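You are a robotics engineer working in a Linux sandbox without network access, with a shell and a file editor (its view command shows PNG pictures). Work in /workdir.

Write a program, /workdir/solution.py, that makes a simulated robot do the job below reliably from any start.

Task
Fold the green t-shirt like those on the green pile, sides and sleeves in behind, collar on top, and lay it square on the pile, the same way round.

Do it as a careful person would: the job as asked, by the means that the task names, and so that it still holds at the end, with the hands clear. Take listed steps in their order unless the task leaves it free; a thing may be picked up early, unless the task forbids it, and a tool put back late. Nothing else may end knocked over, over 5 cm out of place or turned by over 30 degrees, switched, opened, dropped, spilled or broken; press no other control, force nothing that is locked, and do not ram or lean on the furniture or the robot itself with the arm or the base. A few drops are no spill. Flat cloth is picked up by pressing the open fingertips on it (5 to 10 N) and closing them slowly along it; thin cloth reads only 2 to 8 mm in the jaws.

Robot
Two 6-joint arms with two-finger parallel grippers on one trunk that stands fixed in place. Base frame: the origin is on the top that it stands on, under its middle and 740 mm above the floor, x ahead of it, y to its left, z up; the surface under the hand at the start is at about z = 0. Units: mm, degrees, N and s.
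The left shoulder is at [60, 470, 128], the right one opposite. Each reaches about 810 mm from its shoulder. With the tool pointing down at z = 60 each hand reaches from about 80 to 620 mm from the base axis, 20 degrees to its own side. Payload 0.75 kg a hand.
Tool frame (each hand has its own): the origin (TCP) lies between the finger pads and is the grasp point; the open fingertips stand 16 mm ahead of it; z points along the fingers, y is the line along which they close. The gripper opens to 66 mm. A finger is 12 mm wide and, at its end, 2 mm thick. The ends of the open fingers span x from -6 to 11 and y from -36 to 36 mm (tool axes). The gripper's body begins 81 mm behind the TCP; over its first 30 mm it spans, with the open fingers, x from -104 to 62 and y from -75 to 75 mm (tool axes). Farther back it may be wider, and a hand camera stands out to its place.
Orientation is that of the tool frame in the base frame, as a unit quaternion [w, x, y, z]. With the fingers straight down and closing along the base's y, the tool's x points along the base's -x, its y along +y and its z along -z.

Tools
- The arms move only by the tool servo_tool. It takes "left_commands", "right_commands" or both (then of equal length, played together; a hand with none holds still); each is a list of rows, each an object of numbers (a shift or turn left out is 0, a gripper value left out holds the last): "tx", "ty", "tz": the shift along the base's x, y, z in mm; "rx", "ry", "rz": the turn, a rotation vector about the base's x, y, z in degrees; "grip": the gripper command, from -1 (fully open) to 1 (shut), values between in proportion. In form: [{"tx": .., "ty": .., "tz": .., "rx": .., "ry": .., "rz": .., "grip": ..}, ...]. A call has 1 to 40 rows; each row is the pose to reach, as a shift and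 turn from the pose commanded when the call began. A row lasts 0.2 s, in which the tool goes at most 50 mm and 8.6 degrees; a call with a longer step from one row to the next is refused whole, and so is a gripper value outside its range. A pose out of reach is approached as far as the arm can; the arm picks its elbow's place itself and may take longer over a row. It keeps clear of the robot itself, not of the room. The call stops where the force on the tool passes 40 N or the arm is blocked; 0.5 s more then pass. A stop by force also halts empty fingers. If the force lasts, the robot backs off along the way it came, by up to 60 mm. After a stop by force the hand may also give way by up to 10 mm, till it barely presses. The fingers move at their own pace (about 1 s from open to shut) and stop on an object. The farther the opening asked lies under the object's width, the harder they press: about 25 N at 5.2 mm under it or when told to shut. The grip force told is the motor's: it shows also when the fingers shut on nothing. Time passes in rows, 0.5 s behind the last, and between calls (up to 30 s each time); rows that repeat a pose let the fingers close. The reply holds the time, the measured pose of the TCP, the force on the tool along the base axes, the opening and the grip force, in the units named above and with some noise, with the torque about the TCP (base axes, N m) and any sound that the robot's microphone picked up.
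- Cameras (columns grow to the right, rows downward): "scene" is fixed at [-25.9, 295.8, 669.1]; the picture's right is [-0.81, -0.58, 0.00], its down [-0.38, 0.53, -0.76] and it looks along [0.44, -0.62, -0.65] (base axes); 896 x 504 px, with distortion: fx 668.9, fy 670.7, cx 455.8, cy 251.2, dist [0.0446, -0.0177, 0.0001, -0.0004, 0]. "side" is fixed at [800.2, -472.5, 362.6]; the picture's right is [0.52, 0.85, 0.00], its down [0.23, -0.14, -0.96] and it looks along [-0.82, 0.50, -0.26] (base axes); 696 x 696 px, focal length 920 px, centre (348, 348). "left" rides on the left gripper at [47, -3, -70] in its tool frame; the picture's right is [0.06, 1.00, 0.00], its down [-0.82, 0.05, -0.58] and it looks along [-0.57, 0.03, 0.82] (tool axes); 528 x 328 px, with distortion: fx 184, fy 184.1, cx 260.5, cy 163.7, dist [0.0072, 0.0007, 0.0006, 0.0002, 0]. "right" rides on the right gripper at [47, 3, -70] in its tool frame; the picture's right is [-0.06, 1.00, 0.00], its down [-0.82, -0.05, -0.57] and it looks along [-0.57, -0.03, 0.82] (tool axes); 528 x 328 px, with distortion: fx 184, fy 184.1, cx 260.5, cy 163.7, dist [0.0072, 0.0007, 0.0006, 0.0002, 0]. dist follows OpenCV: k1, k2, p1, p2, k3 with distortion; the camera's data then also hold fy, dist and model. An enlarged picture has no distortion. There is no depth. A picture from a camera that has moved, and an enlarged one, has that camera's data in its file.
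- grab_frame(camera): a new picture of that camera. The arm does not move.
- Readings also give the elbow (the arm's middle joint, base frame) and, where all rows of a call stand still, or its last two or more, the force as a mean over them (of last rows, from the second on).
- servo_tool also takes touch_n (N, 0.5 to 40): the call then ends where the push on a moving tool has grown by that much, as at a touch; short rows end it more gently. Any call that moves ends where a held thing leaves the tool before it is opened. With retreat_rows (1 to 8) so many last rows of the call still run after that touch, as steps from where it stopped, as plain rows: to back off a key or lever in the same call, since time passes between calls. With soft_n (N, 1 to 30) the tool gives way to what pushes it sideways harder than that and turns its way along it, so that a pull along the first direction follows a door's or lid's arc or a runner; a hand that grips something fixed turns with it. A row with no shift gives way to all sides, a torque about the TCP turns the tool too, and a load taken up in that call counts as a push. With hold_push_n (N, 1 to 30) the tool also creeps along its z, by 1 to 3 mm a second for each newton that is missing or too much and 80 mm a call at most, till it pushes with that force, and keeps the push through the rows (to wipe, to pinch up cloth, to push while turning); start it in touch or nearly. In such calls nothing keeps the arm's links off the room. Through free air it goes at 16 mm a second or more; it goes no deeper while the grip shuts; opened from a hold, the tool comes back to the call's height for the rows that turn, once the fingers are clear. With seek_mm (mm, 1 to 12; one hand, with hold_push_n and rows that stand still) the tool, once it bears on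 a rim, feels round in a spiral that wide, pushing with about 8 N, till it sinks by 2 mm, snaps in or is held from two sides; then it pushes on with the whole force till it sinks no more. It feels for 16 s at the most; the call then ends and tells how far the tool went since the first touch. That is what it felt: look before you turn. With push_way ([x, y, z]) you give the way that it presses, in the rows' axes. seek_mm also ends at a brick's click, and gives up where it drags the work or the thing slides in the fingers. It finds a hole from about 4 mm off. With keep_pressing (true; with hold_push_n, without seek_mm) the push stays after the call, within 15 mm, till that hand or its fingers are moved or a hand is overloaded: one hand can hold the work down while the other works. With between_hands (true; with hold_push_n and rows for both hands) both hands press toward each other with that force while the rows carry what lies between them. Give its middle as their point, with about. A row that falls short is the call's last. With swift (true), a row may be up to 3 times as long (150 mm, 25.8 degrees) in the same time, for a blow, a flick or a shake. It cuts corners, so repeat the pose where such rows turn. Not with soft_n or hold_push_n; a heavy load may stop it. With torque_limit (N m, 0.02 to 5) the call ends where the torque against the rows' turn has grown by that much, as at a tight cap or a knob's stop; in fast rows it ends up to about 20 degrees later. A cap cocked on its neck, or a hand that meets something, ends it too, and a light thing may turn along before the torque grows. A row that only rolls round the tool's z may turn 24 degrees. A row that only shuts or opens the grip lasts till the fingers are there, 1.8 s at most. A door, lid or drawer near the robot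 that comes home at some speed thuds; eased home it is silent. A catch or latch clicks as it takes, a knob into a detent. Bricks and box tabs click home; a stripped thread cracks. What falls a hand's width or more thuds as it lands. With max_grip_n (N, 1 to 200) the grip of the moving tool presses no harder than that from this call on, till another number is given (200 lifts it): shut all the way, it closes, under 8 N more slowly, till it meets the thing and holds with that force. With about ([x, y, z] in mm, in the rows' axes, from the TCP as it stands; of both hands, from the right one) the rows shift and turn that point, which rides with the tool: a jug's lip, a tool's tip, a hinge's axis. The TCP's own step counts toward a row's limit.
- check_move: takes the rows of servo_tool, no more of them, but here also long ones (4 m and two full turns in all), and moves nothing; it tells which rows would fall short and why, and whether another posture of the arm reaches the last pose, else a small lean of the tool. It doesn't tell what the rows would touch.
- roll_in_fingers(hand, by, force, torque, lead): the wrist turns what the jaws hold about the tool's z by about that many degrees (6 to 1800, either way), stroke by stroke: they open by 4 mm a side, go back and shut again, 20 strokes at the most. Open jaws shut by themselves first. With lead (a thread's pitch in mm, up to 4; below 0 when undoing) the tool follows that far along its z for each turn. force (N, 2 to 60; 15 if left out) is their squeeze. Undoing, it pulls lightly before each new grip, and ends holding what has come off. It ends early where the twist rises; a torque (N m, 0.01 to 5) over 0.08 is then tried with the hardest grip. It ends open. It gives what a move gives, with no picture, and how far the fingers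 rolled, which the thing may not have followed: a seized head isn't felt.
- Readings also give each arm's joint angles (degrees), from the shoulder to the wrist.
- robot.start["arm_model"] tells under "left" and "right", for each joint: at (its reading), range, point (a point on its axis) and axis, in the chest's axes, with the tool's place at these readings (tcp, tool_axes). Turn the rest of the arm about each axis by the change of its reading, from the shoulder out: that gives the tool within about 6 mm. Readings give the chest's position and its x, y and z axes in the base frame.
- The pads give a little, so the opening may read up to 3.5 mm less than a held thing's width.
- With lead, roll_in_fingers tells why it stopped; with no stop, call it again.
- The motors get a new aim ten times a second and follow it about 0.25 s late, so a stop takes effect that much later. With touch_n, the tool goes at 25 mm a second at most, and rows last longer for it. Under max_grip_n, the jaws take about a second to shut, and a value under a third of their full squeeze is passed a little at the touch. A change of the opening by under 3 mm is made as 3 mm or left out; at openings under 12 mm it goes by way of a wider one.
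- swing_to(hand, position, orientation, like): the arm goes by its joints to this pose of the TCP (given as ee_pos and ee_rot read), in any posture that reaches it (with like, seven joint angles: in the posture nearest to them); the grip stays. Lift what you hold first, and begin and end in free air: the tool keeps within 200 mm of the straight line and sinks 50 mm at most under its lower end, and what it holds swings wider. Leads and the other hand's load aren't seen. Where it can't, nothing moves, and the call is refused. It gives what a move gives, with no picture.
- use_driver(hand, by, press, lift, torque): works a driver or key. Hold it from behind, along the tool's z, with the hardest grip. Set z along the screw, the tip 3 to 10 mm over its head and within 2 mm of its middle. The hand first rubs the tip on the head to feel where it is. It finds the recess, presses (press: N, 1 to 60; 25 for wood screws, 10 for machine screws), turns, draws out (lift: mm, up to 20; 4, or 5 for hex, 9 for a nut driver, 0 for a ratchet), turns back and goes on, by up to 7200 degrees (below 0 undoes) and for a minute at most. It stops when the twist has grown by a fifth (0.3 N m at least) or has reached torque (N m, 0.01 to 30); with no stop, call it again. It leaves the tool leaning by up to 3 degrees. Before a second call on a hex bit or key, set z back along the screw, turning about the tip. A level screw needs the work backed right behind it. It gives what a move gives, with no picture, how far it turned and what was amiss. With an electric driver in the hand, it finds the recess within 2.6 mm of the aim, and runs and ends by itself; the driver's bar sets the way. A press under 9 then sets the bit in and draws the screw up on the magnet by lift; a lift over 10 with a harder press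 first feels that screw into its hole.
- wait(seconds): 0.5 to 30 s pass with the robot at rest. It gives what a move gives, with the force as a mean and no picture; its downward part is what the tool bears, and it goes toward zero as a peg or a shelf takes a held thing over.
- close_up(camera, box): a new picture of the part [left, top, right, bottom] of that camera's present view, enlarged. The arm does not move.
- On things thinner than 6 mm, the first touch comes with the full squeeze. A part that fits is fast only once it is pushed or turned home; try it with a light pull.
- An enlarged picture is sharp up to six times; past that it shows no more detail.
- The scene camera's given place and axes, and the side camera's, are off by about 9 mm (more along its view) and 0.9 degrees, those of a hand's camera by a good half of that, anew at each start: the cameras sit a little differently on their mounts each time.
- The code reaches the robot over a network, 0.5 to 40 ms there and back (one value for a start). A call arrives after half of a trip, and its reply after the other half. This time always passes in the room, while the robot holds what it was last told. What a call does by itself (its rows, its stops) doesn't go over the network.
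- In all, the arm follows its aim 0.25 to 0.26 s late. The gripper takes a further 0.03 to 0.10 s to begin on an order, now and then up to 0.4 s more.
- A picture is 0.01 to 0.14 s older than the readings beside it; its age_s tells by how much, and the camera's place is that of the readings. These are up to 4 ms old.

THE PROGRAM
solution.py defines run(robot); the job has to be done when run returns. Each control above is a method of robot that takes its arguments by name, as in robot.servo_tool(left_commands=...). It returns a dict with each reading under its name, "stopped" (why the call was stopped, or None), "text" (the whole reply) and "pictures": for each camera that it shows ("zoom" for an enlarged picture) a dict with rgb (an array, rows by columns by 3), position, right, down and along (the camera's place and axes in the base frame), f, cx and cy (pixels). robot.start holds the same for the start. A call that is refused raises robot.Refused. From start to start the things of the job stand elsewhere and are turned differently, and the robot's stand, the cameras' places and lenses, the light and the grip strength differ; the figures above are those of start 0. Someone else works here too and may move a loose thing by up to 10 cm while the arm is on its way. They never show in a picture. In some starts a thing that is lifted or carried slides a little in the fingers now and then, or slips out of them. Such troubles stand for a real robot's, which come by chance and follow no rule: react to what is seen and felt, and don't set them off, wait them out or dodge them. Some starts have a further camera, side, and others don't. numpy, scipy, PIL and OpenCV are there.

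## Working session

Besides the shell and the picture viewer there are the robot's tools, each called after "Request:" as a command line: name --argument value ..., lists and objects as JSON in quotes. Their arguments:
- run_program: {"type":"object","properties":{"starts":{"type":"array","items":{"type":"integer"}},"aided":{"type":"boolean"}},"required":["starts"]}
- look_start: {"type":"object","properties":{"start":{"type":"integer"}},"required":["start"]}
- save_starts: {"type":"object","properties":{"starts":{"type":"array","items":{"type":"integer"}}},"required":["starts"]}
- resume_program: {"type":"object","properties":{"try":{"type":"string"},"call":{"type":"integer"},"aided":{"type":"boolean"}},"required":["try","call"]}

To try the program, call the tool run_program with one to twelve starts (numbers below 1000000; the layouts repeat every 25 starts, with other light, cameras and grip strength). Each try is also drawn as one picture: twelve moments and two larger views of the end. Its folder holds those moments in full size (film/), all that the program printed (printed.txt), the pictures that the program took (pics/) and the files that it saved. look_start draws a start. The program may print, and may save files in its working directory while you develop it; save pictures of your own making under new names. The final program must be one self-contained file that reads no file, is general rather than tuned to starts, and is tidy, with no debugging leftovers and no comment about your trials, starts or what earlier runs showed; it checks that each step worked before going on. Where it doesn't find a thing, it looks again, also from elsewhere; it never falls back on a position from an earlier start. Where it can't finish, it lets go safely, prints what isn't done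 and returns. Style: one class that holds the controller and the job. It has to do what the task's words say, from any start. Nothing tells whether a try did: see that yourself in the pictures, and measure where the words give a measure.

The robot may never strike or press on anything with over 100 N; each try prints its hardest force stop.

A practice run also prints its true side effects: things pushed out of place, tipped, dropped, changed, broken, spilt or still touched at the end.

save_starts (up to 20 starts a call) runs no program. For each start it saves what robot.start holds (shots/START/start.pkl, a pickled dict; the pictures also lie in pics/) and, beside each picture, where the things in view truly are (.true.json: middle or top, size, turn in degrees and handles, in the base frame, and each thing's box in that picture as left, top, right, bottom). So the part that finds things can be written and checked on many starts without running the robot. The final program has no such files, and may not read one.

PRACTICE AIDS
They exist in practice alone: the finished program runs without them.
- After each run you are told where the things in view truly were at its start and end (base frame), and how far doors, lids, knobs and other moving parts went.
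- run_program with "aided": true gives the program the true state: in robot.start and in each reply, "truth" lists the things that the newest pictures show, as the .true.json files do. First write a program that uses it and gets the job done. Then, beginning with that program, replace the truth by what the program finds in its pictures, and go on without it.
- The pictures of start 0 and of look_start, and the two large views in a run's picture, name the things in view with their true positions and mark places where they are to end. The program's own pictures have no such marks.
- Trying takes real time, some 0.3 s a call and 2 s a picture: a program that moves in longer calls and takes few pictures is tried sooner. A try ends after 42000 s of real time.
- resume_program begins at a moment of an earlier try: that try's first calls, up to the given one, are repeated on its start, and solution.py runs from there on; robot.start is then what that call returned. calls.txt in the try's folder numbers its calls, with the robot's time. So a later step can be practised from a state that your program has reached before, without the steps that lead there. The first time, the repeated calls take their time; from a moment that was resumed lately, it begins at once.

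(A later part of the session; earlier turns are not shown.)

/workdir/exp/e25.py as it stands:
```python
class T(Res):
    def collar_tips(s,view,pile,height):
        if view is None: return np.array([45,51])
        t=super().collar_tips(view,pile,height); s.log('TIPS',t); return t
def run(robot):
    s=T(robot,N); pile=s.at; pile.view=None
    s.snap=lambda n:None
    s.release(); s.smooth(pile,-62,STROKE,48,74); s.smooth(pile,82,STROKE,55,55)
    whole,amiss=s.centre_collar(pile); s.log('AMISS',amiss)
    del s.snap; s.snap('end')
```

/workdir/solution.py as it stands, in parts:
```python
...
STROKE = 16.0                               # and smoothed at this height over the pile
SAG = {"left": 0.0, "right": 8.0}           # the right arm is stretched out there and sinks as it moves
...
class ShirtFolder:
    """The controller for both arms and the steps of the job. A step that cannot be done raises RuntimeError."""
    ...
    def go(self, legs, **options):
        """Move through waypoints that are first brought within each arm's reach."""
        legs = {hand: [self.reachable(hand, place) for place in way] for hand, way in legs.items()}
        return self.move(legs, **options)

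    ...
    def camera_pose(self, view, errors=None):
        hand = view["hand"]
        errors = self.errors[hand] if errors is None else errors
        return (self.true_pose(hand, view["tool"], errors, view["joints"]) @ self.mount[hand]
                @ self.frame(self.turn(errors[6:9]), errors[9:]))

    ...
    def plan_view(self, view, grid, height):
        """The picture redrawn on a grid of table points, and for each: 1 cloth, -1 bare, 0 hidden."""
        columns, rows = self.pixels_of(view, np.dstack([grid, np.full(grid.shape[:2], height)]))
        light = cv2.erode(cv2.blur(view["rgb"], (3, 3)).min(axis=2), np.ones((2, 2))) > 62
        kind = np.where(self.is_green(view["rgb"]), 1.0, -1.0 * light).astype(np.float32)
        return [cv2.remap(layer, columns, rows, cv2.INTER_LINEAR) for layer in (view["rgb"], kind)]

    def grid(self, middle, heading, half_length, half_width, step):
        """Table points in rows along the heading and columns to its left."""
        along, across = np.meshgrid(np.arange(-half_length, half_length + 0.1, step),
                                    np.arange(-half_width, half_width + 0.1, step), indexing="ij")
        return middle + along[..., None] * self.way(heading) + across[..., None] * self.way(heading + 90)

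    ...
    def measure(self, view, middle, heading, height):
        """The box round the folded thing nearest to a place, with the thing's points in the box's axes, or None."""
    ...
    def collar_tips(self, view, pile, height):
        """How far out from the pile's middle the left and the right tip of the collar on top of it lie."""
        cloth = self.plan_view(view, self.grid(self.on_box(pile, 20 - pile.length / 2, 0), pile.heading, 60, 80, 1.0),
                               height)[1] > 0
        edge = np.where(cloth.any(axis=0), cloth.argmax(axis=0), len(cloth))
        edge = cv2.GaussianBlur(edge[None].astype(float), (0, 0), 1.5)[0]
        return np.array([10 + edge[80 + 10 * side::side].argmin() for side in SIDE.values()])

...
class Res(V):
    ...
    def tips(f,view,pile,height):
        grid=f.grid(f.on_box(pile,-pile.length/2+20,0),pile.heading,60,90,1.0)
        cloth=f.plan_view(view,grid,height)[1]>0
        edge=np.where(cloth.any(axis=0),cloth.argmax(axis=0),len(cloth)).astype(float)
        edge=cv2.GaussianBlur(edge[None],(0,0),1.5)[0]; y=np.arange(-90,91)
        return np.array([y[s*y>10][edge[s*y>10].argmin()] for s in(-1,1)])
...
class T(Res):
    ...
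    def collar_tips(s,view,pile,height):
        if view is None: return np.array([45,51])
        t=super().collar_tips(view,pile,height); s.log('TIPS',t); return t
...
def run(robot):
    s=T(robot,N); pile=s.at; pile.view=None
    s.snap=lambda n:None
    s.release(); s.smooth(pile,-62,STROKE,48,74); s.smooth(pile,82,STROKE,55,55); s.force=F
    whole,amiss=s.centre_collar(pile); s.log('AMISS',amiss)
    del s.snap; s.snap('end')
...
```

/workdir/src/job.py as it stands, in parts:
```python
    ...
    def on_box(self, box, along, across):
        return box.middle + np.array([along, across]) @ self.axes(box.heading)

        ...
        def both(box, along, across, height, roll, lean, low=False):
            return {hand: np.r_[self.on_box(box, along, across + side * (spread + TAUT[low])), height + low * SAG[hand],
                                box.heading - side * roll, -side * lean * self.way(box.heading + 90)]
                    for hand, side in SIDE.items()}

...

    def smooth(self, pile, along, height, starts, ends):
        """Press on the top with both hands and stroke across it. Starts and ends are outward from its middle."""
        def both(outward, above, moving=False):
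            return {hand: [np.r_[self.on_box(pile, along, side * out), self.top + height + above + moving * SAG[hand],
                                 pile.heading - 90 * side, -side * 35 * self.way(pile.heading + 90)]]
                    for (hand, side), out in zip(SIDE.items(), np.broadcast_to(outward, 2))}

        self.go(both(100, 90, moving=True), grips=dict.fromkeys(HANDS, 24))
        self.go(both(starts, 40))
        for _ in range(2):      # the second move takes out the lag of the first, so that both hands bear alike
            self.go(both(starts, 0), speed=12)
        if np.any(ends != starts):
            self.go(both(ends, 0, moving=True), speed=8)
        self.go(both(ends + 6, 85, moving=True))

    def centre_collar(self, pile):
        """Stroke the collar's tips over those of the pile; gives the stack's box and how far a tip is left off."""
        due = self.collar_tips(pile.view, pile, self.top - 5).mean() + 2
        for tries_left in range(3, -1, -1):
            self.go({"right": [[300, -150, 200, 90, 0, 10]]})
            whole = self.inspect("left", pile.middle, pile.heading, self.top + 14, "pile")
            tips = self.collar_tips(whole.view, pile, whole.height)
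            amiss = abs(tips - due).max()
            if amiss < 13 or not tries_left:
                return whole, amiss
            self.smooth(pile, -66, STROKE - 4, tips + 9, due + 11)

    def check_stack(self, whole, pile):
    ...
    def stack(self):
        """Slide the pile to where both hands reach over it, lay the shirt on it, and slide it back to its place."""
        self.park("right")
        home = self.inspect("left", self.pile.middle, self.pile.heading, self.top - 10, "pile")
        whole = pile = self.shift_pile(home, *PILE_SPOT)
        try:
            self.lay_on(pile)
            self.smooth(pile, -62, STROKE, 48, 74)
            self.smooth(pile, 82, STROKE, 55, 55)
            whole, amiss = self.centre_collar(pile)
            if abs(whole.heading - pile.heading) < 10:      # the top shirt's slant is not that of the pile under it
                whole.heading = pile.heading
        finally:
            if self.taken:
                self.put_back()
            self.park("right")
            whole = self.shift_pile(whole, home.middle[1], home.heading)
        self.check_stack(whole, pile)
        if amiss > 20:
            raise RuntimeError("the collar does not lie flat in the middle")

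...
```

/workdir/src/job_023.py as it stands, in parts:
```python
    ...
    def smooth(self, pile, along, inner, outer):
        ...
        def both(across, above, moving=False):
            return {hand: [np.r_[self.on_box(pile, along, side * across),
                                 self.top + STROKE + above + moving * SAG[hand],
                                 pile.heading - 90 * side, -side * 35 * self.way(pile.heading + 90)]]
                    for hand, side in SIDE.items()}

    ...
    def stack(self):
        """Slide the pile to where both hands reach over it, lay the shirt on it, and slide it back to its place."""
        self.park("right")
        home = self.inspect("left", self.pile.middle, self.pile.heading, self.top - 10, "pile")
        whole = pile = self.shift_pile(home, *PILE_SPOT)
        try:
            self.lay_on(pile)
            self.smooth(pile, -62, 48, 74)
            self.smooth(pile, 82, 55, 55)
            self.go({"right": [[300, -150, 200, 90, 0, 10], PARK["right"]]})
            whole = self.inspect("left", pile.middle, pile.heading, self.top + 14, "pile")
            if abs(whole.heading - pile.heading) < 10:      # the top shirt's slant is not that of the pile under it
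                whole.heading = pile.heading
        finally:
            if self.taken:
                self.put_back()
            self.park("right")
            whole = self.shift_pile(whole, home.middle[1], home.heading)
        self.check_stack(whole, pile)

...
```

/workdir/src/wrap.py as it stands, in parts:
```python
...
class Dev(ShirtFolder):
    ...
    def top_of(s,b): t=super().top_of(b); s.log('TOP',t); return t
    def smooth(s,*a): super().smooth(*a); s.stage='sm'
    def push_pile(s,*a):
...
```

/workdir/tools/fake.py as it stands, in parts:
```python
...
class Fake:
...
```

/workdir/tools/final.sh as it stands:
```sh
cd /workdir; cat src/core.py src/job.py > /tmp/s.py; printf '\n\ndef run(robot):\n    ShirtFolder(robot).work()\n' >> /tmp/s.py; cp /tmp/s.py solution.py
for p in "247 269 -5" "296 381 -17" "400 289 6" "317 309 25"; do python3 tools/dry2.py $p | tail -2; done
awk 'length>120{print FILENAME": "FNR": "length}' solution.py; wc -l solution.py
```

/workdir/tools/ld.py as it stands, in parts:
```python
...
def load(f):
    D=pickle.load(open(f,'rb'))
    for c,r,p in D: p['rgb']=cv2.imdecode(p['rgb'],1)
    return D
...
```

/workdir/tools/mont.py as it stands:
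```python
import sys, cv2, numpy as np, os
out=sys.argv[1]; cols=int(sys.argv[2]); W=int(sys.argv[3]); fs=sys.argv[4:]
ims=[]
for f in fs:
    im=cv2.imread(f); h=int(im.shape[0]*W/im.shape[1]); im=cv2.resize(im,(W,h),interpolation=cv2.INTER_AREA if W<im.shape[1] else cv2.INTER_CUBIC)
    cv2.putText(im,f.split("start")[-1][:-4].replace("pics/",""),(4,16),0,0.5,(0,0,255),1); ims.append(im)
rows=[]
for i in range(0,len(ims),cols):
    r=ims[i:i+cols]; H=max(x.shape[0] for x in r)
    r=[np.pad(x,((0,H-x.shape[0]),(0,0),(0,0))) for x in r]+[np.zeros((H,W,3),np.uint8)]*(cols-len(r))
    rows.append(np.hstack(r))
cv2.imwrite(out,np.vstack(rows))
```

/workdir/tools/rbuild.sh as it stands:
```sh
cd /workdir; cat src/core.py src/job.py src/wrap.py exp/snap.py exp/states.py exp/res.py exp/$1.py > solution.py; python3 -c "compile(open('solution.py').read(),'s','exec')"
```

```bash
cd /workdir; d=runs/034_start203; cut -c1-200 $d/log.txt | sed -n '27,90p' | grep -v TRUTH; python3 tools/mont.py view/m.jpg 5 340 $(ls $d/v*.jpg | grep -v sm_side)
```

```text
BOX sm [348.8 153. ] 8.0 L 212.0 W 183.0 fill 0.714 collar -4.3 top 41.0
  REL sm -100,99 -109,-76 85,-88 91,90 mid [-3.  8.] neck [-93.  24.] 51.0 top 75.0 low [-2.  2.]
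TIPS [59 26]
t=214.2 n=13 l want [280.7 235.3 143.  -82.    4.9 -34.7] err [-3.3 -0.2  2.7 -0.3 -1.9  0.1] F [3.1, -1.1, 1.6] w 23.5 0.0 j [ 39  54 -72] 
t=214.2 n=13 r want [308.5  37.3 151.   98.   -4.9  34.7] err [-1.9 -5.9 -1.4 -1.2  0.7 -0.2] F [-3.1, -4.2, -0.3] w 24.0 0.0 j [ 25  55 -52] 
t=215.4 n=3 l want [285.1 203.6  93.  -82.    4.9 -34.7] err [ 1.7  2.2  2.8 -0.3  0.5 -0.6] F [0.2, 0.4, 1.7] w 23.5 0.0 j [ 45  40 -78] 
t=215.4 n=3 r want [299.5 101.6  93.   98.   -4.9  34.7] err [-2.3  0.4 -1.4  0.6 -0.1  0.1] F [-3.1, -5.7, -1.0] w 24.0 0.0 j [ 24  51 -50] 
t=216.6 n=3 l want [285.1 203.6  61.  -82.    4.9 -34.7] err [ 0.5  0.9  0.1  0.3  0.5 -0.2] F [1.7, 0.5, 2.2] w 23.5 0.1 j [ 52  34 -85] 
t=216.6 n=3 r want [299.5 101.6  61.   98.   -4.9  34.7] err [-0.5  3.4  7.1  0.3  0.3  0.8] F [0.1, 2.1, 1.9] w 24.0 0.0 j [ 26  47 -52] 
t=218.1 n=5 l want [285.1 203.6  61.  -82.    4.9 -34.7] err [ 0.5  0.2 -1.6  0.5  0.5 -0. ] F [0.4, 1.5, 2.8] w 23.6 0.1 j [ 52  34 -85] 
t=218.1 n=5 r want [299.5 101.6  61.   98.   -4.9  34.7] err [-0.5  2.8  0.2  0.2  0.4  0.6] F [-0.2, -1.4, 2.5] w 24.0 0.2 j [ 26  47 -53] 
t=219.4 n=4 l want [286.1 196.7  59.4 -82.    4.9 -34.7] err [-1.7  4.2 -2.8  0.2  0.  -0. ] F [-1.4, 3.9, 3.3] w 23.5 0.2 j [ 53  34 -85] 
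t=219.4 n=4 r want [303.1  75.9  61.2  98.   -4.9  34.7] err [ -6.    4.7 -12.2  -0.   -0.8  -0.3] F [1.9, 8.1, 0.7] w 23.9 0.0 j [ 29  45 -57] 
t=220.5 n=3 l want [285.8 198.7 138.  -82.    4.9 -34.7] err [-2.8 -0.7 -9.8  0.2 -1.2  0.9] F [-0.6, 0.6, -2.7] w 23.5 0.0 j [ 38  47 -66] 
t=220.5 n=3 r want [303.4  73.9 146.   98.   -4.9  34.7] err [  4.2  -4.4 -11.6  -0.2  -0.7  -1. ] F [0.3, 0.4, -2.0] w 24.0 0.0 j [ 24  58 -49] 
t=222.2 n=6 r want [ 300. -150.  200.   90.    0.   10.] err [ 4.6  5.2 17.5  1.   1.1  1.2] F [2.3, 4.1, 1.2] w 24.0 0.0 j [  4  82 -41] 
t=225.4 n=13 l want [312.4 138.8 290.    8.   -8.7  -3. ] err [ 3.2 -3.7  3.5 -0.9  0.5  1.6] F [-5.0, 5.8, -4.9] w 66.0 0.0 j [ 11 118  60] 
BOX sm [349.  150.5] 6.5 L 218.4 W 180.9 fill 0.706 collar -5.2 top 41.0
  REL sm -101,97 -110,-76 85,-88 91,90 mid [-4.  8.] neck [-102.   18.] 56.0 top 75.0 low [-2.  2.]
TIPS [58 36]
t=229.8 n=13 l want [280.7 235.3 143.  -82.    4.9 -34.7] err [-2.9 -0.8  2.3 -0.3 -1.5  0.1] F [2.4, -1.4, 0.4] w 23.6 0.1 j [ 39  54 -71] 
t=229.8 n=13 r want [308.5  37.3 151.   98.   -4.9  34.7] err [ 0.1 -7.3 -1.4 -1.3  0.3 -0.1] F [-3.1, -5.3, -1.0] w 24.0 0.1 j [ 25  56 -53] 
t=230.7 n=2 l want [285.3 202.6  93.  -82.    4.9 -34.7] err [ 1.1  3.4  4.2 -0.2  0.3 -0.5] F [1.1, -0.4, 2.2] w 23.6 0.0 j [ 45  40 -77] 
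t=230.7 n=2 r want [300.8  91.7  93.   98.   -4.9  34.7] err [-3.5 -0.1 -1.5  0.9 -0.4 -0.1] F [-2.6, -5.4, -0.4] w 24.0 0.0 j [ 25  51 -52] 
t=232.0 n=4 l want [285.3 202.6  61.  -82.    4.9 -34.7] err [ 1.8 -0.7  0.5  0.1  0.3 -0.1] F [1.3, 0.2, 2.1] w 23.6 0.1 j [ 52  34 -85] 
t=232.0 n=4 r want [300.8  91.7  61.   98.   -4.9  34.7] err [ 1.2  4.4  6.1 -0.1  0.5  0.8] F [-0.3, 1.5, 2.0] w 24.0 0.0 j [ 27  46 -54] 
t=233.5 n=5 l want [285.3 202.6  61.  -82.    4.9 -34.7] err [ 1.5 -0.6  0.   0.3  0.4 -0.1] F [2.2, 0.1, 2.7] w 23.6 0.0 j [ 52  34 -85] 
t=233.5 n=5 r want [300.8  91.7  61.   98.   -4.9  34.7] err [ 1.3  4.7  1.6 -0.2  0.5  0.8] F [0.5, 1.2, 2.2] w 24.0 0.0 j [ 27  46 -54] 
t=234.6 n=3 l want [286.1 196.7  61.  -82.    4.9 -34.7] err [-1.9  3.1 -3.6  0.3  0.   0.2] F [-1.7, 3.5, 1.3] w 23.6 0.0 j [ 52  33 -84] 
t=234.6 n=3 r want [303.1  75.9  62.6  98.   -4.9  34.7] err [ -4.2   2.1 -13.5  -0.2  -0.4  -0.7] F [1.9, 7.1, 1.9] w 23.9 0.0 j [ 28  45 -56] 
t=235.7 n=3 l want [285.8 198.7 138.  -82.    4.9 -34.7] err [-2.8 -1.  -9.  -0.2 -1.5  1. ] F [-0.1, 1.4, -4.1] w 23.6 0.1 j [ 38  47 -66] 
t=235.7 n=3 r want [303.4  73.9 146.   98.   -4.9  34.7] err [  1.9  -2.3 -11.4   0.2  -0.7  -1.1] F [-0.1, 0.6, -2.3] w 24.0 0.0 j [ 23  58 -49] 
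t=237.7 n=6 r want [ 300. -150.  200.   90.    0.   10.] err [ 4.3  4.8 16.4  0.9  0.7  1.4] F [2.4, 3.7, 1.5] w 24.0 0.1 j [  4  82 -41] 
t=240.8 n=13 l want [312.4 138.8 290.    8.   -8.7  -3. ] err [ 4.6 -1.7  3.7 -0.4  0.7  1.9] F [-4.7, 5.5, -4.4] w 65.9 0.1 j [ 11 118  60] 
BOX sm [347.3 148.7] 6.0 L 220.7 W 180.3 fill 0.709 collar -4.4 top 41.0
  REL sm -103,96 -111,-77 85,-88 89,90 mid [-5.  6.] neck [-108.   14.] 48.0 top 76.0 low [-2.  2.]
TIPS [57 38]
AMISS 12.0
  SNAP end | corners -105,93,47 -113,-80,40 82,-91,48 87,87,49 | own -109,-31,51 -102,25,49 -30,-51,57 -12,49,55 | mid -8,3,54 | neck -110,11,48 | top 76.0 | hands -44,-2,294 -96,-281,216
```

View /workdir/view/m.jpg

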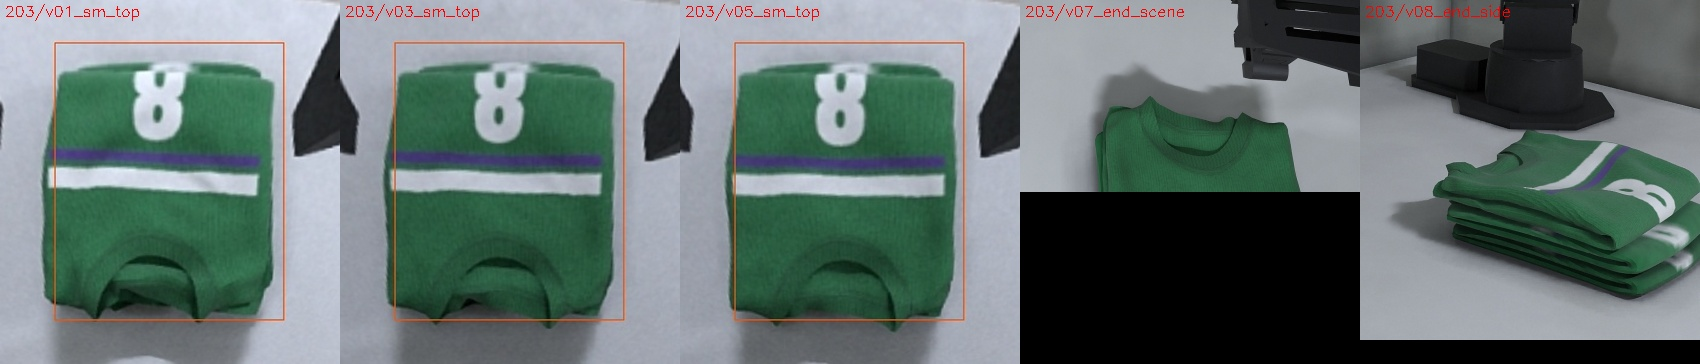

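```bash
cd /workdir && python3 - <<'E'
p='src/job.py'; s=open(p).read()
s=s.replace("def smooth(self, pile, along, height, starts, ends):","def smooth(self, pile, along, starts, ends, **press):")
s=s.replace("self.top + height + above + moving * SAG[hand]","self.top + STROKE + above + moving * SAG[hand]")
s=s.replace("self.go(both(ends, 0, moving=True), speed=8)","self.go(both(ends, 0, moving=True), speed=8, **press)")
s=s.replace("""            self.smooth(pile, -66, STROKE - 4, tips + 9, due + 11)
""","""            starts, travel = tips + 9, 1.4 * (due - tips)       # the cloth follows the fingers only in part
            self.smooth(pile, -66, starts, starts + travel, hold_push_n=2, push_way=[0, 0, -1])
""")
s=s.replace("self.smooth(pile, -62, STROKE, 48, 74)","self.smooth(pile, -62, 48, 74)").replace("self.smooth(pile, 82, STROKE, 55, 55)","self.smooth(pile, 82, 55, 55)")
open(p,'w').write(s)
E
sed -i 's/,STROKE,/,/g' exp/e25.py; sed -i 's/def smooth(s,\*a):/def smooth(s,*a,**k):/; s/super().smooth(\*a)/super().smooth(*a,**k)/' exp/snap.py src/wrap.py
bash tools/rbuild.sh e25; echo "N=203" >> solution.py
```

```text
(no output)
```

Request:
resume_program --try "023_start203" --call 122 --aided true

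```text
start 203: the program ran to its end; ended at 226 s after 33 calls; force stops 0; side effects: sports pile was pushed out of place; picture: runs/035_start203/film.png
truly, at the start (base frame, mm): green t-shirt middle [279.0, -100.0, 2.0], its own corners (two of the hem, then the upper outer ends) [[510.0, 67.0, 2.0], [511.0, -266.0, 2.0], [164.0, -352.0, 3.0], [164.0, 153.0, 3.0]], the middle of its top edge [76.0, -100.0, 2.0], 100% lying open; folded green t-shirt middle [350.0, 247.0, 31.0], turned 94.0 degrees; folded green t-shirt middle [348.0, 253.0, 10.0], turned 92.0 degrees
truly, at the end (base frame, mm): green t-shirt middle [354.0, 147.0, 54.0], its own corners (two of the hem, then the upper outer ends) [[258.0, 101.0, 51.0], [258.0, 155.0, 49.0], [338.0, 91.0, 56.0], [344.0, 192.0, 55.0]], the middle of its top edge [252.0, 141.0, 49.0], 25% lying open; folded green t-shirt middle [358.0, 142.0, 31.0], turned 98.0 degrees; folded green t-shirt middle [356.0, 144.0, 10.0], turned 95.0 degrees
```

```bash
cd /workdir && echo "N=215" >> solution.py
```

```text
(no output)
```

Request:
resume_program --try "026_start215" --call 125 --aided true

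```text
start 215: the program ran to its end; ended at 248 s after 44 calls; force stops 0; side effects: sports pile was pushed out of place; picture: runs/036_start215/film.png
truly, at the start (base frame, mm): green t-shirt middle [279.0, -100.0, 2.0], its own corners (two of the hem, then the upper outer ends) [[510.0, 67.0, 2.0], [510.0, -266.0, 2.0], [164.0, -352.0, 3.0], [164.0, 152.0, 3.0]], the middle of its top edge [76.0, -100.0, 2.0], 100% lying open; folded green t-shirt middle [287.0, 329.0, 31.0], turned 74.0 degrees; folded green t-shirt middle [292.0, 337.0, 10.0], turned 72.0 degrees
truly, at the end (base frame, mm): green t-shirt middle [270.0, 146.0, 53.0], its own corners (two of the hem, then the upper outer ends) [[176.0, 117.0, 49.0], [166.0, 176.0, 45.0], [247.0, 97.0, 54.0], [267.0, 200.0, 56.0]], the middle of its top edge [166.0, 133.0, 47.0], 26% lying open; folded green t-shirt middle [270.0, 147.0, 31.0], turned 99.0 degrees; folded green t-shirt middle [268.0, 148.0, 10.0], turned 96.0 degrees
```

```bash
cd /workdir; for d in runs/035_start203 runs/036_start215; do cut -c1-220 $d/log.txt | grep -E "SNAP|REL|TIPS|BOX|no |AMISS|TEXT"; done; python3 tools/mont.py view/m.jpg 5 340 $(ls runs/035_start203/v*.jpg runs/036_start215/v*.jpg | grep -v sm_side)
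```

```text
BOX sm [351.1 152.6] 5.5 L 213.2 W 181.2 fill 0.713 collar -1.6 top 41.0
  REL sm -97,99 -108,-73 85,-88 92,90 mid [-2.  8.] neck [-91.  24.] 51.0 top 75.0 low [-2.  2.]
TIPS [59 26]
BOX sm [349.8 149. ] 6.0 L 217.7 W 180.0 fill 0.707 collar -3.6 top 41.0
  REL sm -100,95 -110,-75 86,-88 91,90 mid [-3.  6.] neck [-105.   14.] 49.0 top 76.0 low [-2.  2.]
TIPS [56 39]
AMISS 11.0
  SNAP end | corners -102,92,48 -112,-79,39 83,-91,47 89,87,47 | own -107,-30,51 -100,24,49 -29,-51,56 -9,48,55 | mid -6,2,54 | neck -108,11,49 | top 76.0 | hands -43,-3,294 -95,-281,216
BOX sm [269.2 149.7] 2.0 L 216.3 W 188.6 fill 0.759 collar -1.1 top 43.0
  REL sm -89,109 -108,-62 84,-98 101,88 mid [3. 7.] neck [-95.  17.] 63.0 top 75.0 low [-2.  1.]
TIPS [42 19]
BOX sm [266.8 150.1] 1.0 L 222.4 W 187.1 fill 0.742 collar -6.0 top 43.0
  REL sm -89,109 -104,-70 84,-98 101,88 mid [2. 6.] neck [-102.   13.] 47.0 top 74.0 low [-2.  1.]
TIPS [64 35]
BOX sm [266.4 142.9] 2.5 L 221.0 W 188.0 fill 0.755 collar -6.4 top 43.0
  REL sm -89,103 -109,-77 83,-102 101,81 mid [-0. -1.] neck [-105.    2.] 47.0 top 74.0 low [-2.  1.]
TIPS [51 49]
AMISS 1.0
  SNAP end | corners -94,107,47 -113,-74,57 79,-97,47 96,86,52 | own -102,-12,49 -103,48,45 -35,-42,54 0,57,56 | mid -5,3,53 | neck -110,6,47 | top 74.0 | hands -44,-4,293 -16,-289,215
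```

View /workdir/view/m.jpg

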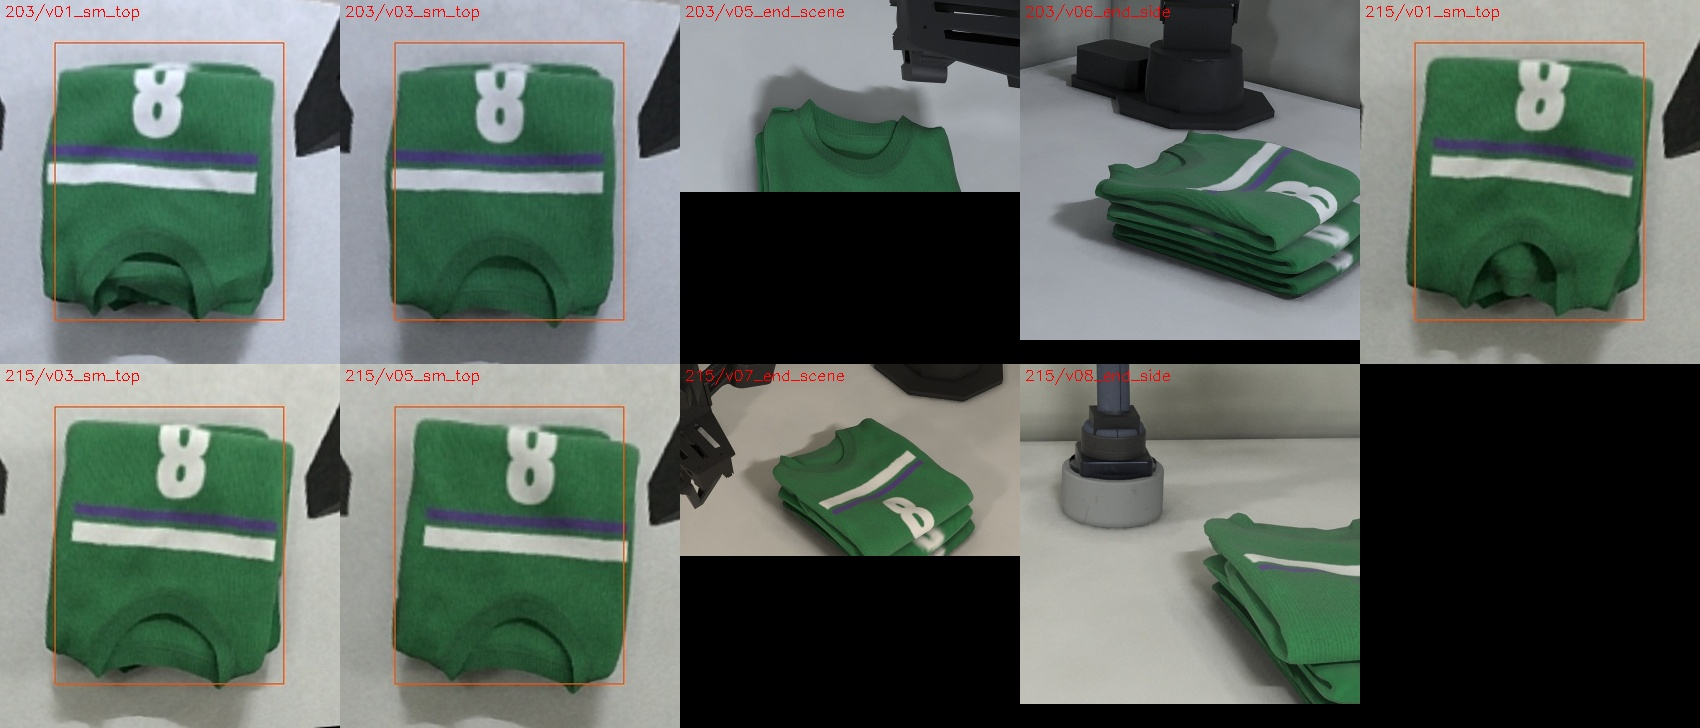

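```bash
cd /workdir && bash tools/final.sh && diff src/final_023.py solution.py; python3 - <<'E'
import pickle,numpy as np
exec(open('/workdir/solution.py').read())
D=pickle.load(open('/workdir/view/tips.pkl','rb'))
for n,d in D.items():
    f=ShirtFolder.__new__(ShirtFolder); f.mount,f.errors,f.links,f.top,f.pile=d['mount'],d['errors'],d['links'],d['top'],1
    pile=f.measure(d['before'],f.camera_pose(d['before'])[:2,3]+[90,0],0,f.top-10)
    due=f.collar_tips(pile.view,pile,f.top-5).mean()+2; t=f.collar_tips(d['after'],pile,f.top+14)
    print(n,due,t,abs(t-due).max(),'FIX' if abs(t-due).max()>=13 else '',end=' | ')
E
```

```text
Stopped: 'NoneType' object is not subscriptable. Not done: laying it on the pile.
Stopped: 'NoneType' object is not subscriptable. Not done: laying it on the pile.
Stopped: 'NoneType' object is not subscriptable. Not done: laying it on the pile.
Stopped: 'NoneType' object is not subscriptable. Not done: laying it on the pile.
913 solution.py
523a524,531
>     def collar_tips(self, view, pile, height):
>         """How far out from the pile's middle the left and the right tip of the collar on top of it lie."""
>         cloth = self.plan_view(view, self.grid(self.on_box(pile, 20 - pile.length / 2, 0), pile.heading, 60, 80, 1.0),
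>                                height)[1] > 0
>         edge = np.where(cloth.any(axis=0), cloth.argmax(axis=0), len(cloth))
>         edge = cv2.GaussianBlur(edge[None].astype(float), (0, 0), 1.5)[0]
>         return np.array([10 + edge[80 + 10 * side::side].argmin() for side in SIDE.values()])
> 
826,830c834,837
<     def smooth(self, pile, along, inner, outer):
<         """Press on the top with both hands and stroke outward, from inner to outer, on both sides at once."""
<         def both(across, above, moving=False):
<             return {hand: [np.r_[self.on_box(pile, along, side * across),
<                                  self.top + STROKE + above + moving * SAG[hand],
---
>     def smooth(self, pile, along, starts, ends, **press):
>         """Press on the top with both hands and stroke across it. Starts and ends are outward from its middle."""
>         def both(outward, above, moving=False):
>             return {hand: [np.r_[self.on_box(pile, along, side * out), self.top + STROKE + above + moving * SAG[hand],
832c839
<                     for hand, side in SIDE.items()}
---
>                     for (hand, side), out in zip(SIDE.items(), np.broadcast_to(outward, 2))}
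835c842
<         self.go(both(inner, 40))
---
>         self.go(both(starts, 40))
837,840c844,860
<             self.go(both(inner, 0), speed=12)
<         if outer > inner:
<             self.go(both(outer, 0, moving=True), speed=8)
<         self.go(both(outer + 6, 85, moving=True))
---
>             self.go(both(starts, 0), speed=12)
>         if np.any(ends != starts):
>             self.go(both(ends, 0, moving=True), speed=8, **press)
>         self.go(both(ends + 6, 85, moving=True))
> 
>     def centre_collar(self, pile):
>         """Stroke the collar's tips over those of the pile; gives the stack's box and how far a tip is left off."""
>         due = self.collar_tips(pile.view, pile, self.top - 5).mean() + 2
>         for tries_left in range(3, -1, -1):
>             self.go({"right": [[300, -150, 200, 90, 0, 10]]})
>             whole = self.inspect("left", pile.middle, pile.heading, self.top + 14, "pile")
>             tips = self.collar_tips(whole.view, pile, whole.height)
>             amiss = abs(tips - due).max()
>             if amiss < 13 or not tries_left:
>                 return whole, amiss
>             starts, travel = tips + 9, 1.4 * (due - tips)       # the cloth follows the fingers only in part
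>             self.smooth(pile, -66, starts, starts + travel, hold_push_n=2, push_way=[0, 0, -1])
859,860c879
<             self.go({"right": [[300, -150, 200, 90, 0, 10], PARK["right"]]})
<             whole = self.inspect("left", pile.middle, pile.heading, self.top + 14, "pile")
---
>             whole, amiss = self.centre_collar(pile)
868a888,889
>         if amiss > 20:
>             raise RuntimeError("the collar does not lie flat in the middle")
201 50.5 [56 45] 5.5  | 202 49.5 [35 64] 14.5 FIX | 203 50.0 [60 21] 29.0 FIX | 204 49.5 [52 44] 5.5  | 205 50.0 [58 43] 8.0  | 206 50.0 [58 43] 8.0  | 207 49.0 [54 46] 5.0  | 208 49.5 [44 40] 9.5  | 209 49.5 [43 46] 6.5  | 210 49.5 [42 38] 11.5  | 211 51.0 [47 53] 4.0  | 212 49.5 [54 46] 4.5  | 213 50.0 [51 50] 1.0  | 214 50.0 [42 52] 8.0  | 215 49.0 [60 20] 29.0 FIX | 216 49.5 [54 48] 4.5  | 217 50.0 [47 54] 4.0  | 218 49.5 [44 57] 7.5  | 219 50.0 [45 56] 6.0  | 220 50.0 [63 39] 13.0 FIX | 221 49.5 [50 52] 2.5  | 222 50.0 [43 50] 7.0  | 223 50.0 [56 44] 6.0  | 224 50.5 [59 43] 8.5  | 
```

```bash
cd /workdir && cat tools/dry2.py
```

```text
# dry run with canned perception: finds programming errors and refused rows
import sys,os,pickle,numpy as np
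sys.path.insert(0,'/workdir/tools'); from fake import Fake
os.makedirs('/tmp/dry',exist_ok=True); os.chdir('/tmp/dry')
exec(open('/tmp/s.py').read())
def box(m,h,L,W,height=12):
    a,b=np.meshgrid(np.arange(-L/2,L/2,2.),np.arange(-W/2,W/2,2.))
    return SimpleNamespace(middle=np.array(m,float),heading=h,length=L,width=W,height=height,view=None,points=np.c_[a.ravel(),b.ravel()])
C=ShirtFolder
def survey(s): s.shirt=np.r_[285,-100,0,TEE.ravel()]
C.survey_shirt=survey
HOME=[float(x) for x in sys.argv[1:4]] or [400,289,6]
def fp(s): s.top=42; s.pile=box(HOME[:2],HOME[2],223,177,32)
C.find_pile=fp
cnt={'n':0}
def cb(s,v,side,line):
    cnt['n']+=1; k=(cnt['n']-1)%3
    if k==0: return np.array([[-74.5,217.6]]*100)
    if k==1: return np.array([[210,166.]]*100)
    return np.zeros((0,2))
C.cloth_beyond=cb
def ov(s,h): v=s.look_from(h,np.r_[s.on_shirt(-155,50+50*SIDE[h]),284,0,0,0]); v['matched']=0; return v
C.overlook=ov
C.measure=lambda s,v,m,h,z: box(m,h,452,184,z) if z==7 else box(m,h,226,186 if z==12 else 177,z)
C.top_of=lambda s,b:70
C.collar_lead=lambda s,b: 3
hold={'n':0}
def holds(s,least): hold['n']+=1; return least not in(1.5,5.4)
C.holds=holds
run(Fake(0))
```

```bash
cd /workdir && python3 - <<'E'
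p='src/job.py'; s=open(p).read()
s=s.replace('''        cloth = self.plan_view(view, self.grid(self.on_box(pile, 20 - pile.length / 2, 0), pile.heading, 60, 80, 1.0),
                               height)[1] > 0
''','''        grid = self.grid(self.on_box(pile, 20 - pile.length / 2, 0), pile.heading, 60, 72, 1.0)
        cloth = self.plan_view(view, grid, height)[1] > 0
''').replace("edge[80 + 10 * side::side]","edge[72 + 10 * side::side]")
s=s.replace('''            starts, travel = tips + 9, 1.4 * (due - tips)       # the cloth follows the fingers only in part
''','''            starts = np.minimum(tips + 9, 74)
            travel = np.clip(1.4 * (due - tips), -20, 42)       # the cloth follows the fingers only in part
''')
open(p,'w').write(s)
p='tools/dry2.py'; s=open(p).read()
s=s.replace("run(Fake(0))","T=iter([[46,50],[72,10],[10,72],[10,10],[50,50]])\nC.collar_tips=lambda s,*a: np.array(next(T))\nrun(Fake(0))")
open(p,'w').write(s)
E
bash tools/final.sh; cp solution.py src/final_037.py; python3 - <<'E'
import pickle,numpy as np
exec(open('/workdir/solution.py').read())
D=pickle.load(open('/workdir/view/tips.pkl','rb'))
for n,d in D.items():
    f=ShirtFolder.__new__(ShirtFolder); f.mount,f.errors,f.links,f.top,f.pile=d['mount'],d['errors'],d['links'],d['top'],1
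    pile=f.measure(d['before'],f.camera_pose(d['before'])[:2,3]+[90,0],0,f.top-10)
    due=f.collar_tips(pile.view,pile,f.top-5).mean()+2; t=f.collar_tips(d['after'],pile,f.top+14)
    print(n,t,'FIX' if abs(t-due).max()>=13 else '',end=' | ')
E
```

```text
The shirt lies folded on the pile.
The shirt lies folded on the pile.
The shirt lies folded on the pile.
The shirt lies folded on the pile.
914 solution.py
201 [56 45]  | 202 [35 64] FIX | 203 [60 21] FIX | 204 [52 44]  | 205 [58 43]  | 206 [58 43]  | 207 [54 46]  | 208 [44 40]  | 209 [43 46]  | 210 [42 38]  | 211 [47 53]  | 212 [54 46]  | 213 [51 50]  | 214 [42 52]  | 215 [60 20] FIX | 216 [54 48]  | 217 [47 54]  | 218 [44 57]  | 219 [45 56]  | 220 [63 39] FIX | 221 [50 52]  | 222 [43 50]  | 223 [56 44]  | 224 [59 43]  | 
```

Request:
run_program --starts '[225,226,227,228,229,230,231,232,233,234,235,236]'

```text
start 225: the program ran to its end; ended at 235 s after 151 calls; force stops 0; side effects: none; picture: runs/037_start225/film.png
truly, at the start (base frame, mm): green t-shirt middle [279.0, -100.0, 2.0], its own corners (two of the hem, then the upper outer ends) [[510.0, 67.0, 2.0], [510.0, -266.0, 2.0], [164.0, -352.0, 3.0], [164.0, 152.0, 3.0]], the middle of its top edge [76.0, -100.0, 2.0], 100% lying open; folded green t-shirt middle [388.0, 282.0, 31.0], turned 80.0 degrees; folded green t-shirt middle [391.0, 294.0, 10.0], turned 77.0 degrees
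truly, at the end (base frame, mm): green t-shirt middle [396.0, 282.0, 55.0], its own corners (two of the hem, then the upper outer ends) [[303.0, 276.0, 46.0], [315.0, 321.0, 47.0], [357.0, 236.0, 54.0], [383.0, 292.0, 51.0]], the middle of its top edge [292.0, 298.0, 43.0], 25% lying open; folded green t-shirt middle [389.0, 280.0, 31.0], turned 80.0 degrees; folded green t-shirt middle [389.0, 288.0, 10.0], turned 78.0 degrees
The shirt lies folded on the pile.

start 226: the program ran to its end; ended at 237 s after 154 calls; force stops 0; side effects: none; picture: runs/037_start226/film.png
truly, at the start (base frame, mm): green t-shirt middle [279.0, -100.0, 2.0], its own corners (two of the hem, then the upper outer ends) [[510.0, 67.0, 2.0], [510.0, -266.0, 2.0], [164.0, -352.0, 3.0], [164.0, 152.0, 3.0]], the middle of its top edge [76.0, -100.0, 2.0], 100% lying open; folded green t-shirt middle [374.0, 283.0, 31.0], turned 107.0 degrees; folded green t-shirt middle [372.0, 287.0, 10.0], turned 104.0 degrees
truly, at the end (base frame, mm): green t-shirt middle [376.0, 298.0, 53.0], its own corners (two of the hem, then the upper outer ends) [[300.0, 233.0, 48.0], [273.0, 305.0, 48.0], [367.0, 251.0, 49.0], [352.0, 336.0, 54.0]], the middle of its top edge [272.0, 263.0, 43.0], 28% lying open; folded green t-shirt middle [374.0, 297.0, 31.0], turned 106.0 degrees; folded green t-shirt middle [371.0, 293.0, 10.0], turned 104.0 degrees
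The shirt lies folded on the pile.

start 227: the program ran to its end; ended at 237 s after 151 calls; force stops 0; side effects: none; picture: runs/037_start227/film.png
truly, at the start (base frame, mm): green t-shirt middle [279.0, -100.0, 2.0], its own corners (two of the hem, then the upper outer ends) [[510.0, 67.0, 2.0], [510.0, -266.0, 2.0], [164.0, -352.0, 3.0], [164.0, 152.0, 3.0]], the middle of its top edge [76.0, -100.0, 2.0], 100% lying open; folded green t-shirt middle [247.0, 269.0, 31.0], turned 85.0 degrees; folded green t-shirt middle [249.0, 282.0, 10.0], turned 83.0 degrees
truly, at the end (base frame, mm): green t-shirt middle [256.0, 268.0, 53.0], its own corners (two of the hem, then the upper outer ends) [[158.0, 236.0, 51.0], [167.0, 284.0, 55.0], [230.0, 223.0, 51.0], [230.0, 320.0, 55.0]], the middle of its top edge [150.0, 281.0, 51.0], 27% lying open; folded green t-shirt middle [250.0, 271.0, 31.0], turned 84.0 degrees; folded green t-shirt middle [248.0, 275.0, 10.0], turned 84.0 degrees
The shirt lies folded on the pile.

start 228: the program ran to its end; ended at 245 s after 151 calls; force stops 0; side effects: none; picture: runs/037_start228/film.png
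truly, at the start (base frame, mm): green t-shirt middle [279.0, -100.0, 2.0], its own corners (two of the hem, then the upper outer ends) [[510.0, 67.0, 2.0], [511.0, -266.0, 2.0], [164.0, -352.0, 3.0], [164.0, 153.0, 3.0]], the middle of its top edge [76.0, -100.0, 2.0], 100% lying open; folded green t-shirt middle [350.0, 247.0, 31.0], turned 94.0 degrees; folded green t-shirt middle [348.0, 253.0, 10.0], turned 92.0 degrees
truly, at the end (base frame, mm): green t-shirt middle [359.0, 259.0, 54.0], its own corners (two of the hem, then the upper outer ends) [[261.0, 199.0, 46.0], [270.0, 287.0, 47.0], [341.0, 219.0, 47.0], [344.0, 284.0, 51.0]], the middle of its top edge [256.0, 253.0, 43.0], 27% lying open; folded green t-shirt middle [355.0, 251.0, 31.0], turned 93.0 degrees; folded green t-shirt middle [351.0, 251.0, 10.0], turned 92.0 degrees
The shirt lies folded on the pile.

start 229: the program ran to its end; ended at 247 s after 151 calls; force stops 0; side effects: none; picture: runs/037_start229/film.png
truly, at the start (base frame, mm): green t-shirt middle [279.0, -100.0, 2.0], its own corners (two of the hem, then the upper outer ends) [[510.0, 67.0, 2.0], [511.0, -266.0, 2.0], [164.0, -352.0, 3.0], [164.0, 153.0, 3.0]], the middle of its top edge [76.0, -100.0, 2.0], 100% lying open; folded green t-shirt middle [358.0, 368.0, 31.0], turned 90.0 degrees; folded green t-shirt middle [359.0, 377.0, 10.0], turned 88.0 degrees
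truly, at the end (base frame, mm): green t-shirt middle [369.0, 370.0, 53.0], its own corners (two of the hem, then the upper outer ends) [[284.0, 351.0, 50.0], [271.0, 404.0, 52.0], [339.0, 339.0, 47.0], [344.0, 419.0, 56.0]], the middle of its top edge [264.0, 372.0, 43.0], 27% lying open; folded green t-shirt middle [359.0, 369.0, 31.0], turned 88.0 degrees; folded green t-shirt middle [358.0, 371.0, 10.0], turned 85.0 degrees
The shirt lies folded on the pile.

start 230: the program ran to its end; ended at 266 s after 161 calls; force stops 0; side effects: none; picture: runs/037_start230/film.png
truly, at the start (base frame, mm): green t-shirt middle [279.0, -100.0, 2.0], its own corners (two of the hem, then the upper outer ends) [[510.0, 67.0, 2.0], [510.0, -266.0, 2.0], [164.0, -352.0, 3.0], [164.0, 152.0, 3.0]], the middle of its top edge [76.0, -100.0, 2.0], 100% lying open; folded green t-shirt middle [359.0, 378.0, 31.0], turned 93.0 degrees; folded green t-shirt middle [358.0, 385.0, 10.0], turned 91.0 degrees
truly, at the end (base frame, mm): green t-shirt middle [358.0, 377.0, 54.0], its own corners (two of the hem, then the upper outer ends) [[266.0, 340.0, 47.0], [258.0, 402.0, 50.0], [337.0, 341.0, 50.0], [360.0, 398.0, 50.0]], the middle of its top edge [250.0, 369.0, 43.0], 27% lying open
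The shirt lies folded on the pile.

start 231: the program ran to its end; ended at 249 s after 154 calls; force stops 0; side effects: none; picture: runs/037_start231/film.png
truly, at the start (base frame, mm): green t-shirt middle [279.0, -100.0, 2.0], its own corners (two of the hem, then the upper outer ends) [[510.0, 67.0, 2.0], [510.0, -266.0, 2.0], [164.0, -352.0, 3.0], [164.0, 152.0, 3.0]], the middle of its top edge [76.0, -100.0, 2.0], 100% lying open; folded green t-shirt middle [317.0, 309.0, 31.0], turned 115.0 degrees; folded green t-shirt middle [315.0, 319.0, 10.0], turned 113.0 degrees
truly, at the end (base frame, mm): green t-shirt middle [330.0, 324.0, 54.0], its own corners (two of the hem, then the upper outer ends) [[270.0, 231.0, 43.0], [224.0, 316.0, 43.0], [334.0, 309.0, 46.0], [300.0, 356.0, 55.0]], the middle of its top edge [228.0, 275.0, 45.0], 29% lying open; folded green t-shirt middle [320.0, 319.0, 10.0], turned 113.0 degrees
The shirt lies folded on the pile.

start 232: the program ran to its end; ended at 232 s after 151 calls; force stops 0; side effects: none; picture: runs/037_start232/film.png
truly, at the start (base frame, mm): green t-shirt middle [279.0, -100.0, 2.0], its own corners (two of the hem, then the upper outer ends) [[510.0, 67.0, 2.0], [510.0, -266.0, 2.0], [164.0, -352.0, 3.0], [164.0, 152.0, 3.0]], the middle of its top edge [76.0, -100.0, 2.0], 100% lying open; folded green t-shirt middle [357.0, 386.0, 31.0], turned 81.0 degrees; folded green t-shirt middle [360.0, 399.0, 10.0], turned 79.0 degrees
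truly, at the end (base frame, mm): green t-shirt middle [360.0, 383.0, 55.0], its own corners (two of the hem, then the upper outer ends) [[265.0, 363.0, 48.0], [283.0, 416.0, 52.0], [319.0, 340.0, 54.0], [351.0, 444.0, 65.0]], the middle of its top edge [254.0, 400.0, 43.0], 26% lying open; folded green t-shirt middle [356.0, 385.0, 31.0], turned 79.0 degrees; folded green t-shirt middle [355.0, 392.0, 10.0], turned 78.0 degrees
The shirt lies folded on the pile.

start 233: the program ran to its end; ended at 255 s after 164 calls; force stops 0; side effects: none; picture: runs/037_start233/film.png
truly, at the start (base frame, mm): green t-shirt middle [279.0, -100.0, 2.0], its own corners (two of the hem, then the upper outer ends) [[510.0, 67.0, 2.0], [510.0, -266.0, 2.0], [164.0, -352.0, 3.0], [164.0, 152.0, 3.0]], the middle of its top edge [76.0, -100.0, 2.0], 100% lying open; folded green t-shirt middle [349.0, 352.0, 31.0], turned 113.0 degrees; folded green t-shirt middle [346.0, 361.0, 10.0], turned 111.0 degrees
truly, at the end (base frame, mm): green t-shirt middle [358.0, 363.0, 52.0], its own corners (two of the hem, then the upper outer ends) [[290.0, 297.0, 49.0], [257.0, 353.0, 46.0], [342.0, 305.0, 50.0], [318.0, 397.0, 55.0]], the middle of its top edge [250.0, 324.0, 43.0], 28% lying open; folded green t-shirt middle [352.0, 359.0, 31.0], turned 111.0 degrees; folded green t-shirt middle [351.0, 360.0, 10.0], turned 110.0 degrees
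The shirt lies folded on the pile.

start 234: the program ran to its end; ended at 228 s after 154 calls; force stops 0; side effects: none; picture: runs/037_start234/film.png
truly, at the start (base frame, mm): green t-shirt middle [279.0, -100.0, 2.0], its own corners (two of the hem, then the upper outer ends) [[510.0, 67.0, 2.0], [510.0, -266.0, 2.0], [164.0, -352.0, 3.0], [164.0, 152.0, 3.0]], the middle of its top edge [76.0, -100.0, 2.0], 100% lying open; folded green t-shirt middle [271.0, 291.0, 31.0], turned 74.0 degrees; folded green t-shirt middle [276.0, 298.0, 10.0], turned 71.0 degrees
truly, at the end (base frame, mm): green t-shirt middle [279.0, 291.0, 53.0], its own corners (two of the hem, then the upper outer ends) [[162.0, 260.0, 47.0], [197.0, 360.0, 55.0], [246.0, 259.0, 47.0], [288.0, 330.0, 51.0]], the middle of its top edge [176.0, 323.0, 43.0], 29% lying open; folded green t-shirt middle [273.0, 292.0, 31.0], turned 72.0 degrees; folded green t-shirt middle [273.0, 293.0, 10.0], turned 71.0 degrees
The shirt lies folded on the pile.

start 235: the program ran to its end; ended at 242 s after 151 calls; force stops 0; side effects: none; picture: runs/037_start235/film.png
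truly, at the start (base frame, mm): green t-shirt middle [279.0, -100.0, 2.0], its own corners (two of the hem, then the upper outer ends) [[510.0, 67.0, 2.0], [510.0, -266.0, 2.0], [164.0, -352.0, 3.0], [164.0, 152.0, 3.0]], the middle of its top edge [76.0, -100.0, 2.0], 100% lying open; folded green t-shirt middle [384.0, 286.0, 31.0], turned 98.0 degrees; folded green t-shirt middle [382.0, 289.0, 10.0], turned 96.0 degrees
truly, at the end (base frame, mm): green t-shirt middle [399.0, 296.0, 52.0], its own corners (two of the hem, then the upper outer ends) [[308.0, 247.0, 46.0], [294.0, 340.0, 44.0], [370.0, 242.0, 51.0], [389.0, 351.0, 56.0]], the middle of its top edge [287.0, 280.0, 43.0], 29% lying open; folded green t-shirt middle [386.0, 291.0, 31.0], turned 98.0 degrees; folded green t-shirt middle [384.0, 286.0, 10.0], turned 96.0 degrees
The shirt lies folded on the pile.

start 236: the program ran to its end; ended at 234 s after 151 calls; force stops 0; side effects: none; picture: runs/037_start236/film.png
truly, at the start (base frame, mm): green t-shirt middle [279.0, -100.0, 2.0], its own corners (two of the hem, then the upper outer ends) [[510.0, 67.0, 2.0], [511.0, -266.0, 2.0], [164.0, -352.0, 3.0], [164.0, 153.0, 3.0]], the middle of its top edge [76.0, -100.0, 2.0], 100% lying open; folded green t-shirt middle [305.0, 345.0, 31.0], turned 92.0 degrees; folded green t-shirt middle [306.0, 352.0, 10.0], turned 90.0 degrees
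truly, at the end (base frame, mm): green t-shirt middle [311.0, 349.0, 54.0], its own corners (two of the hem, then the upper outer ends) [[216.0, 312.0, 53.0], [213.0, 373.0, 48.0], [296.0, 326.0, 49.0], [305.0, 355.0, 55.0]], the middle of its top edge [201.0, 337.0, 43.0], 27% lying open; folded green t-shirt middle [300.0, 343.0, 31.0], turned 90.0 degrees
The shirt lies folded on the pile.
```

Request:
save_starts --starts '[225,226,227,228,229,230,231,232,233,234,235,236]'

```text
shots/225: start.pkl, pics/000_scene.true.json, pics/000_right.true.json, pics/000_left.true.json, pics/000_side.true.json
shots/226: start.pkl, pics/000_scene.true.json, pics/000_right.true.json, pics/000_left.true.json, pics/000_side.true.json
shots/227: start.pkl, pics/000_scene.true.json, pics/000_right.true.json, pics/000_left.true.json, pics/000_side.true.json
shots/228: start.pkl, pics/000_scene.true.json, pics/000_right.true.json, pics/000_left.true.json, pics/000_side.true.json
shots/229: start.pkl, pics/000_scene.true.json, pics/000_right.true.json, pics/000_left.true.json, pics/000_side.true.json
shots/230: start.pkl, pics/000_scene.true.json, pics/000_right.true.json, pics/000_left.true.json, pics/000_side.true.json
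shots/231: start.pkl, pics/000_scene.true.json, pics/000_right.true.json, pics/000_left.true.json, pics/000_side.true.json
shots/232: start.pkl, pics/000_scene.true.json, pics/000_right.true.json, pics/000_left.true.json, pics/000_side.true.json
shots/233: start.pkl, pics/000_scene.true.json, pics/000_right.true.json, pics/000_left.true.json, pics/000_side.true.json
shots/234: start.pkl, pics/000_scene.true.json, pics/000_right.true.json, pics/000_left.true.json, pics/000_side.true.json
shots/235: start.pkl, pics/000_scene.true.json, pics/000_right.true.json, pics/000_left.true.json, pics/000_side.true.json
shots/236: start.pkl, pics/000_scene.true.json, pics/000_right.true.json, pics/000_left.true.json, pics/000_side.true.json
```

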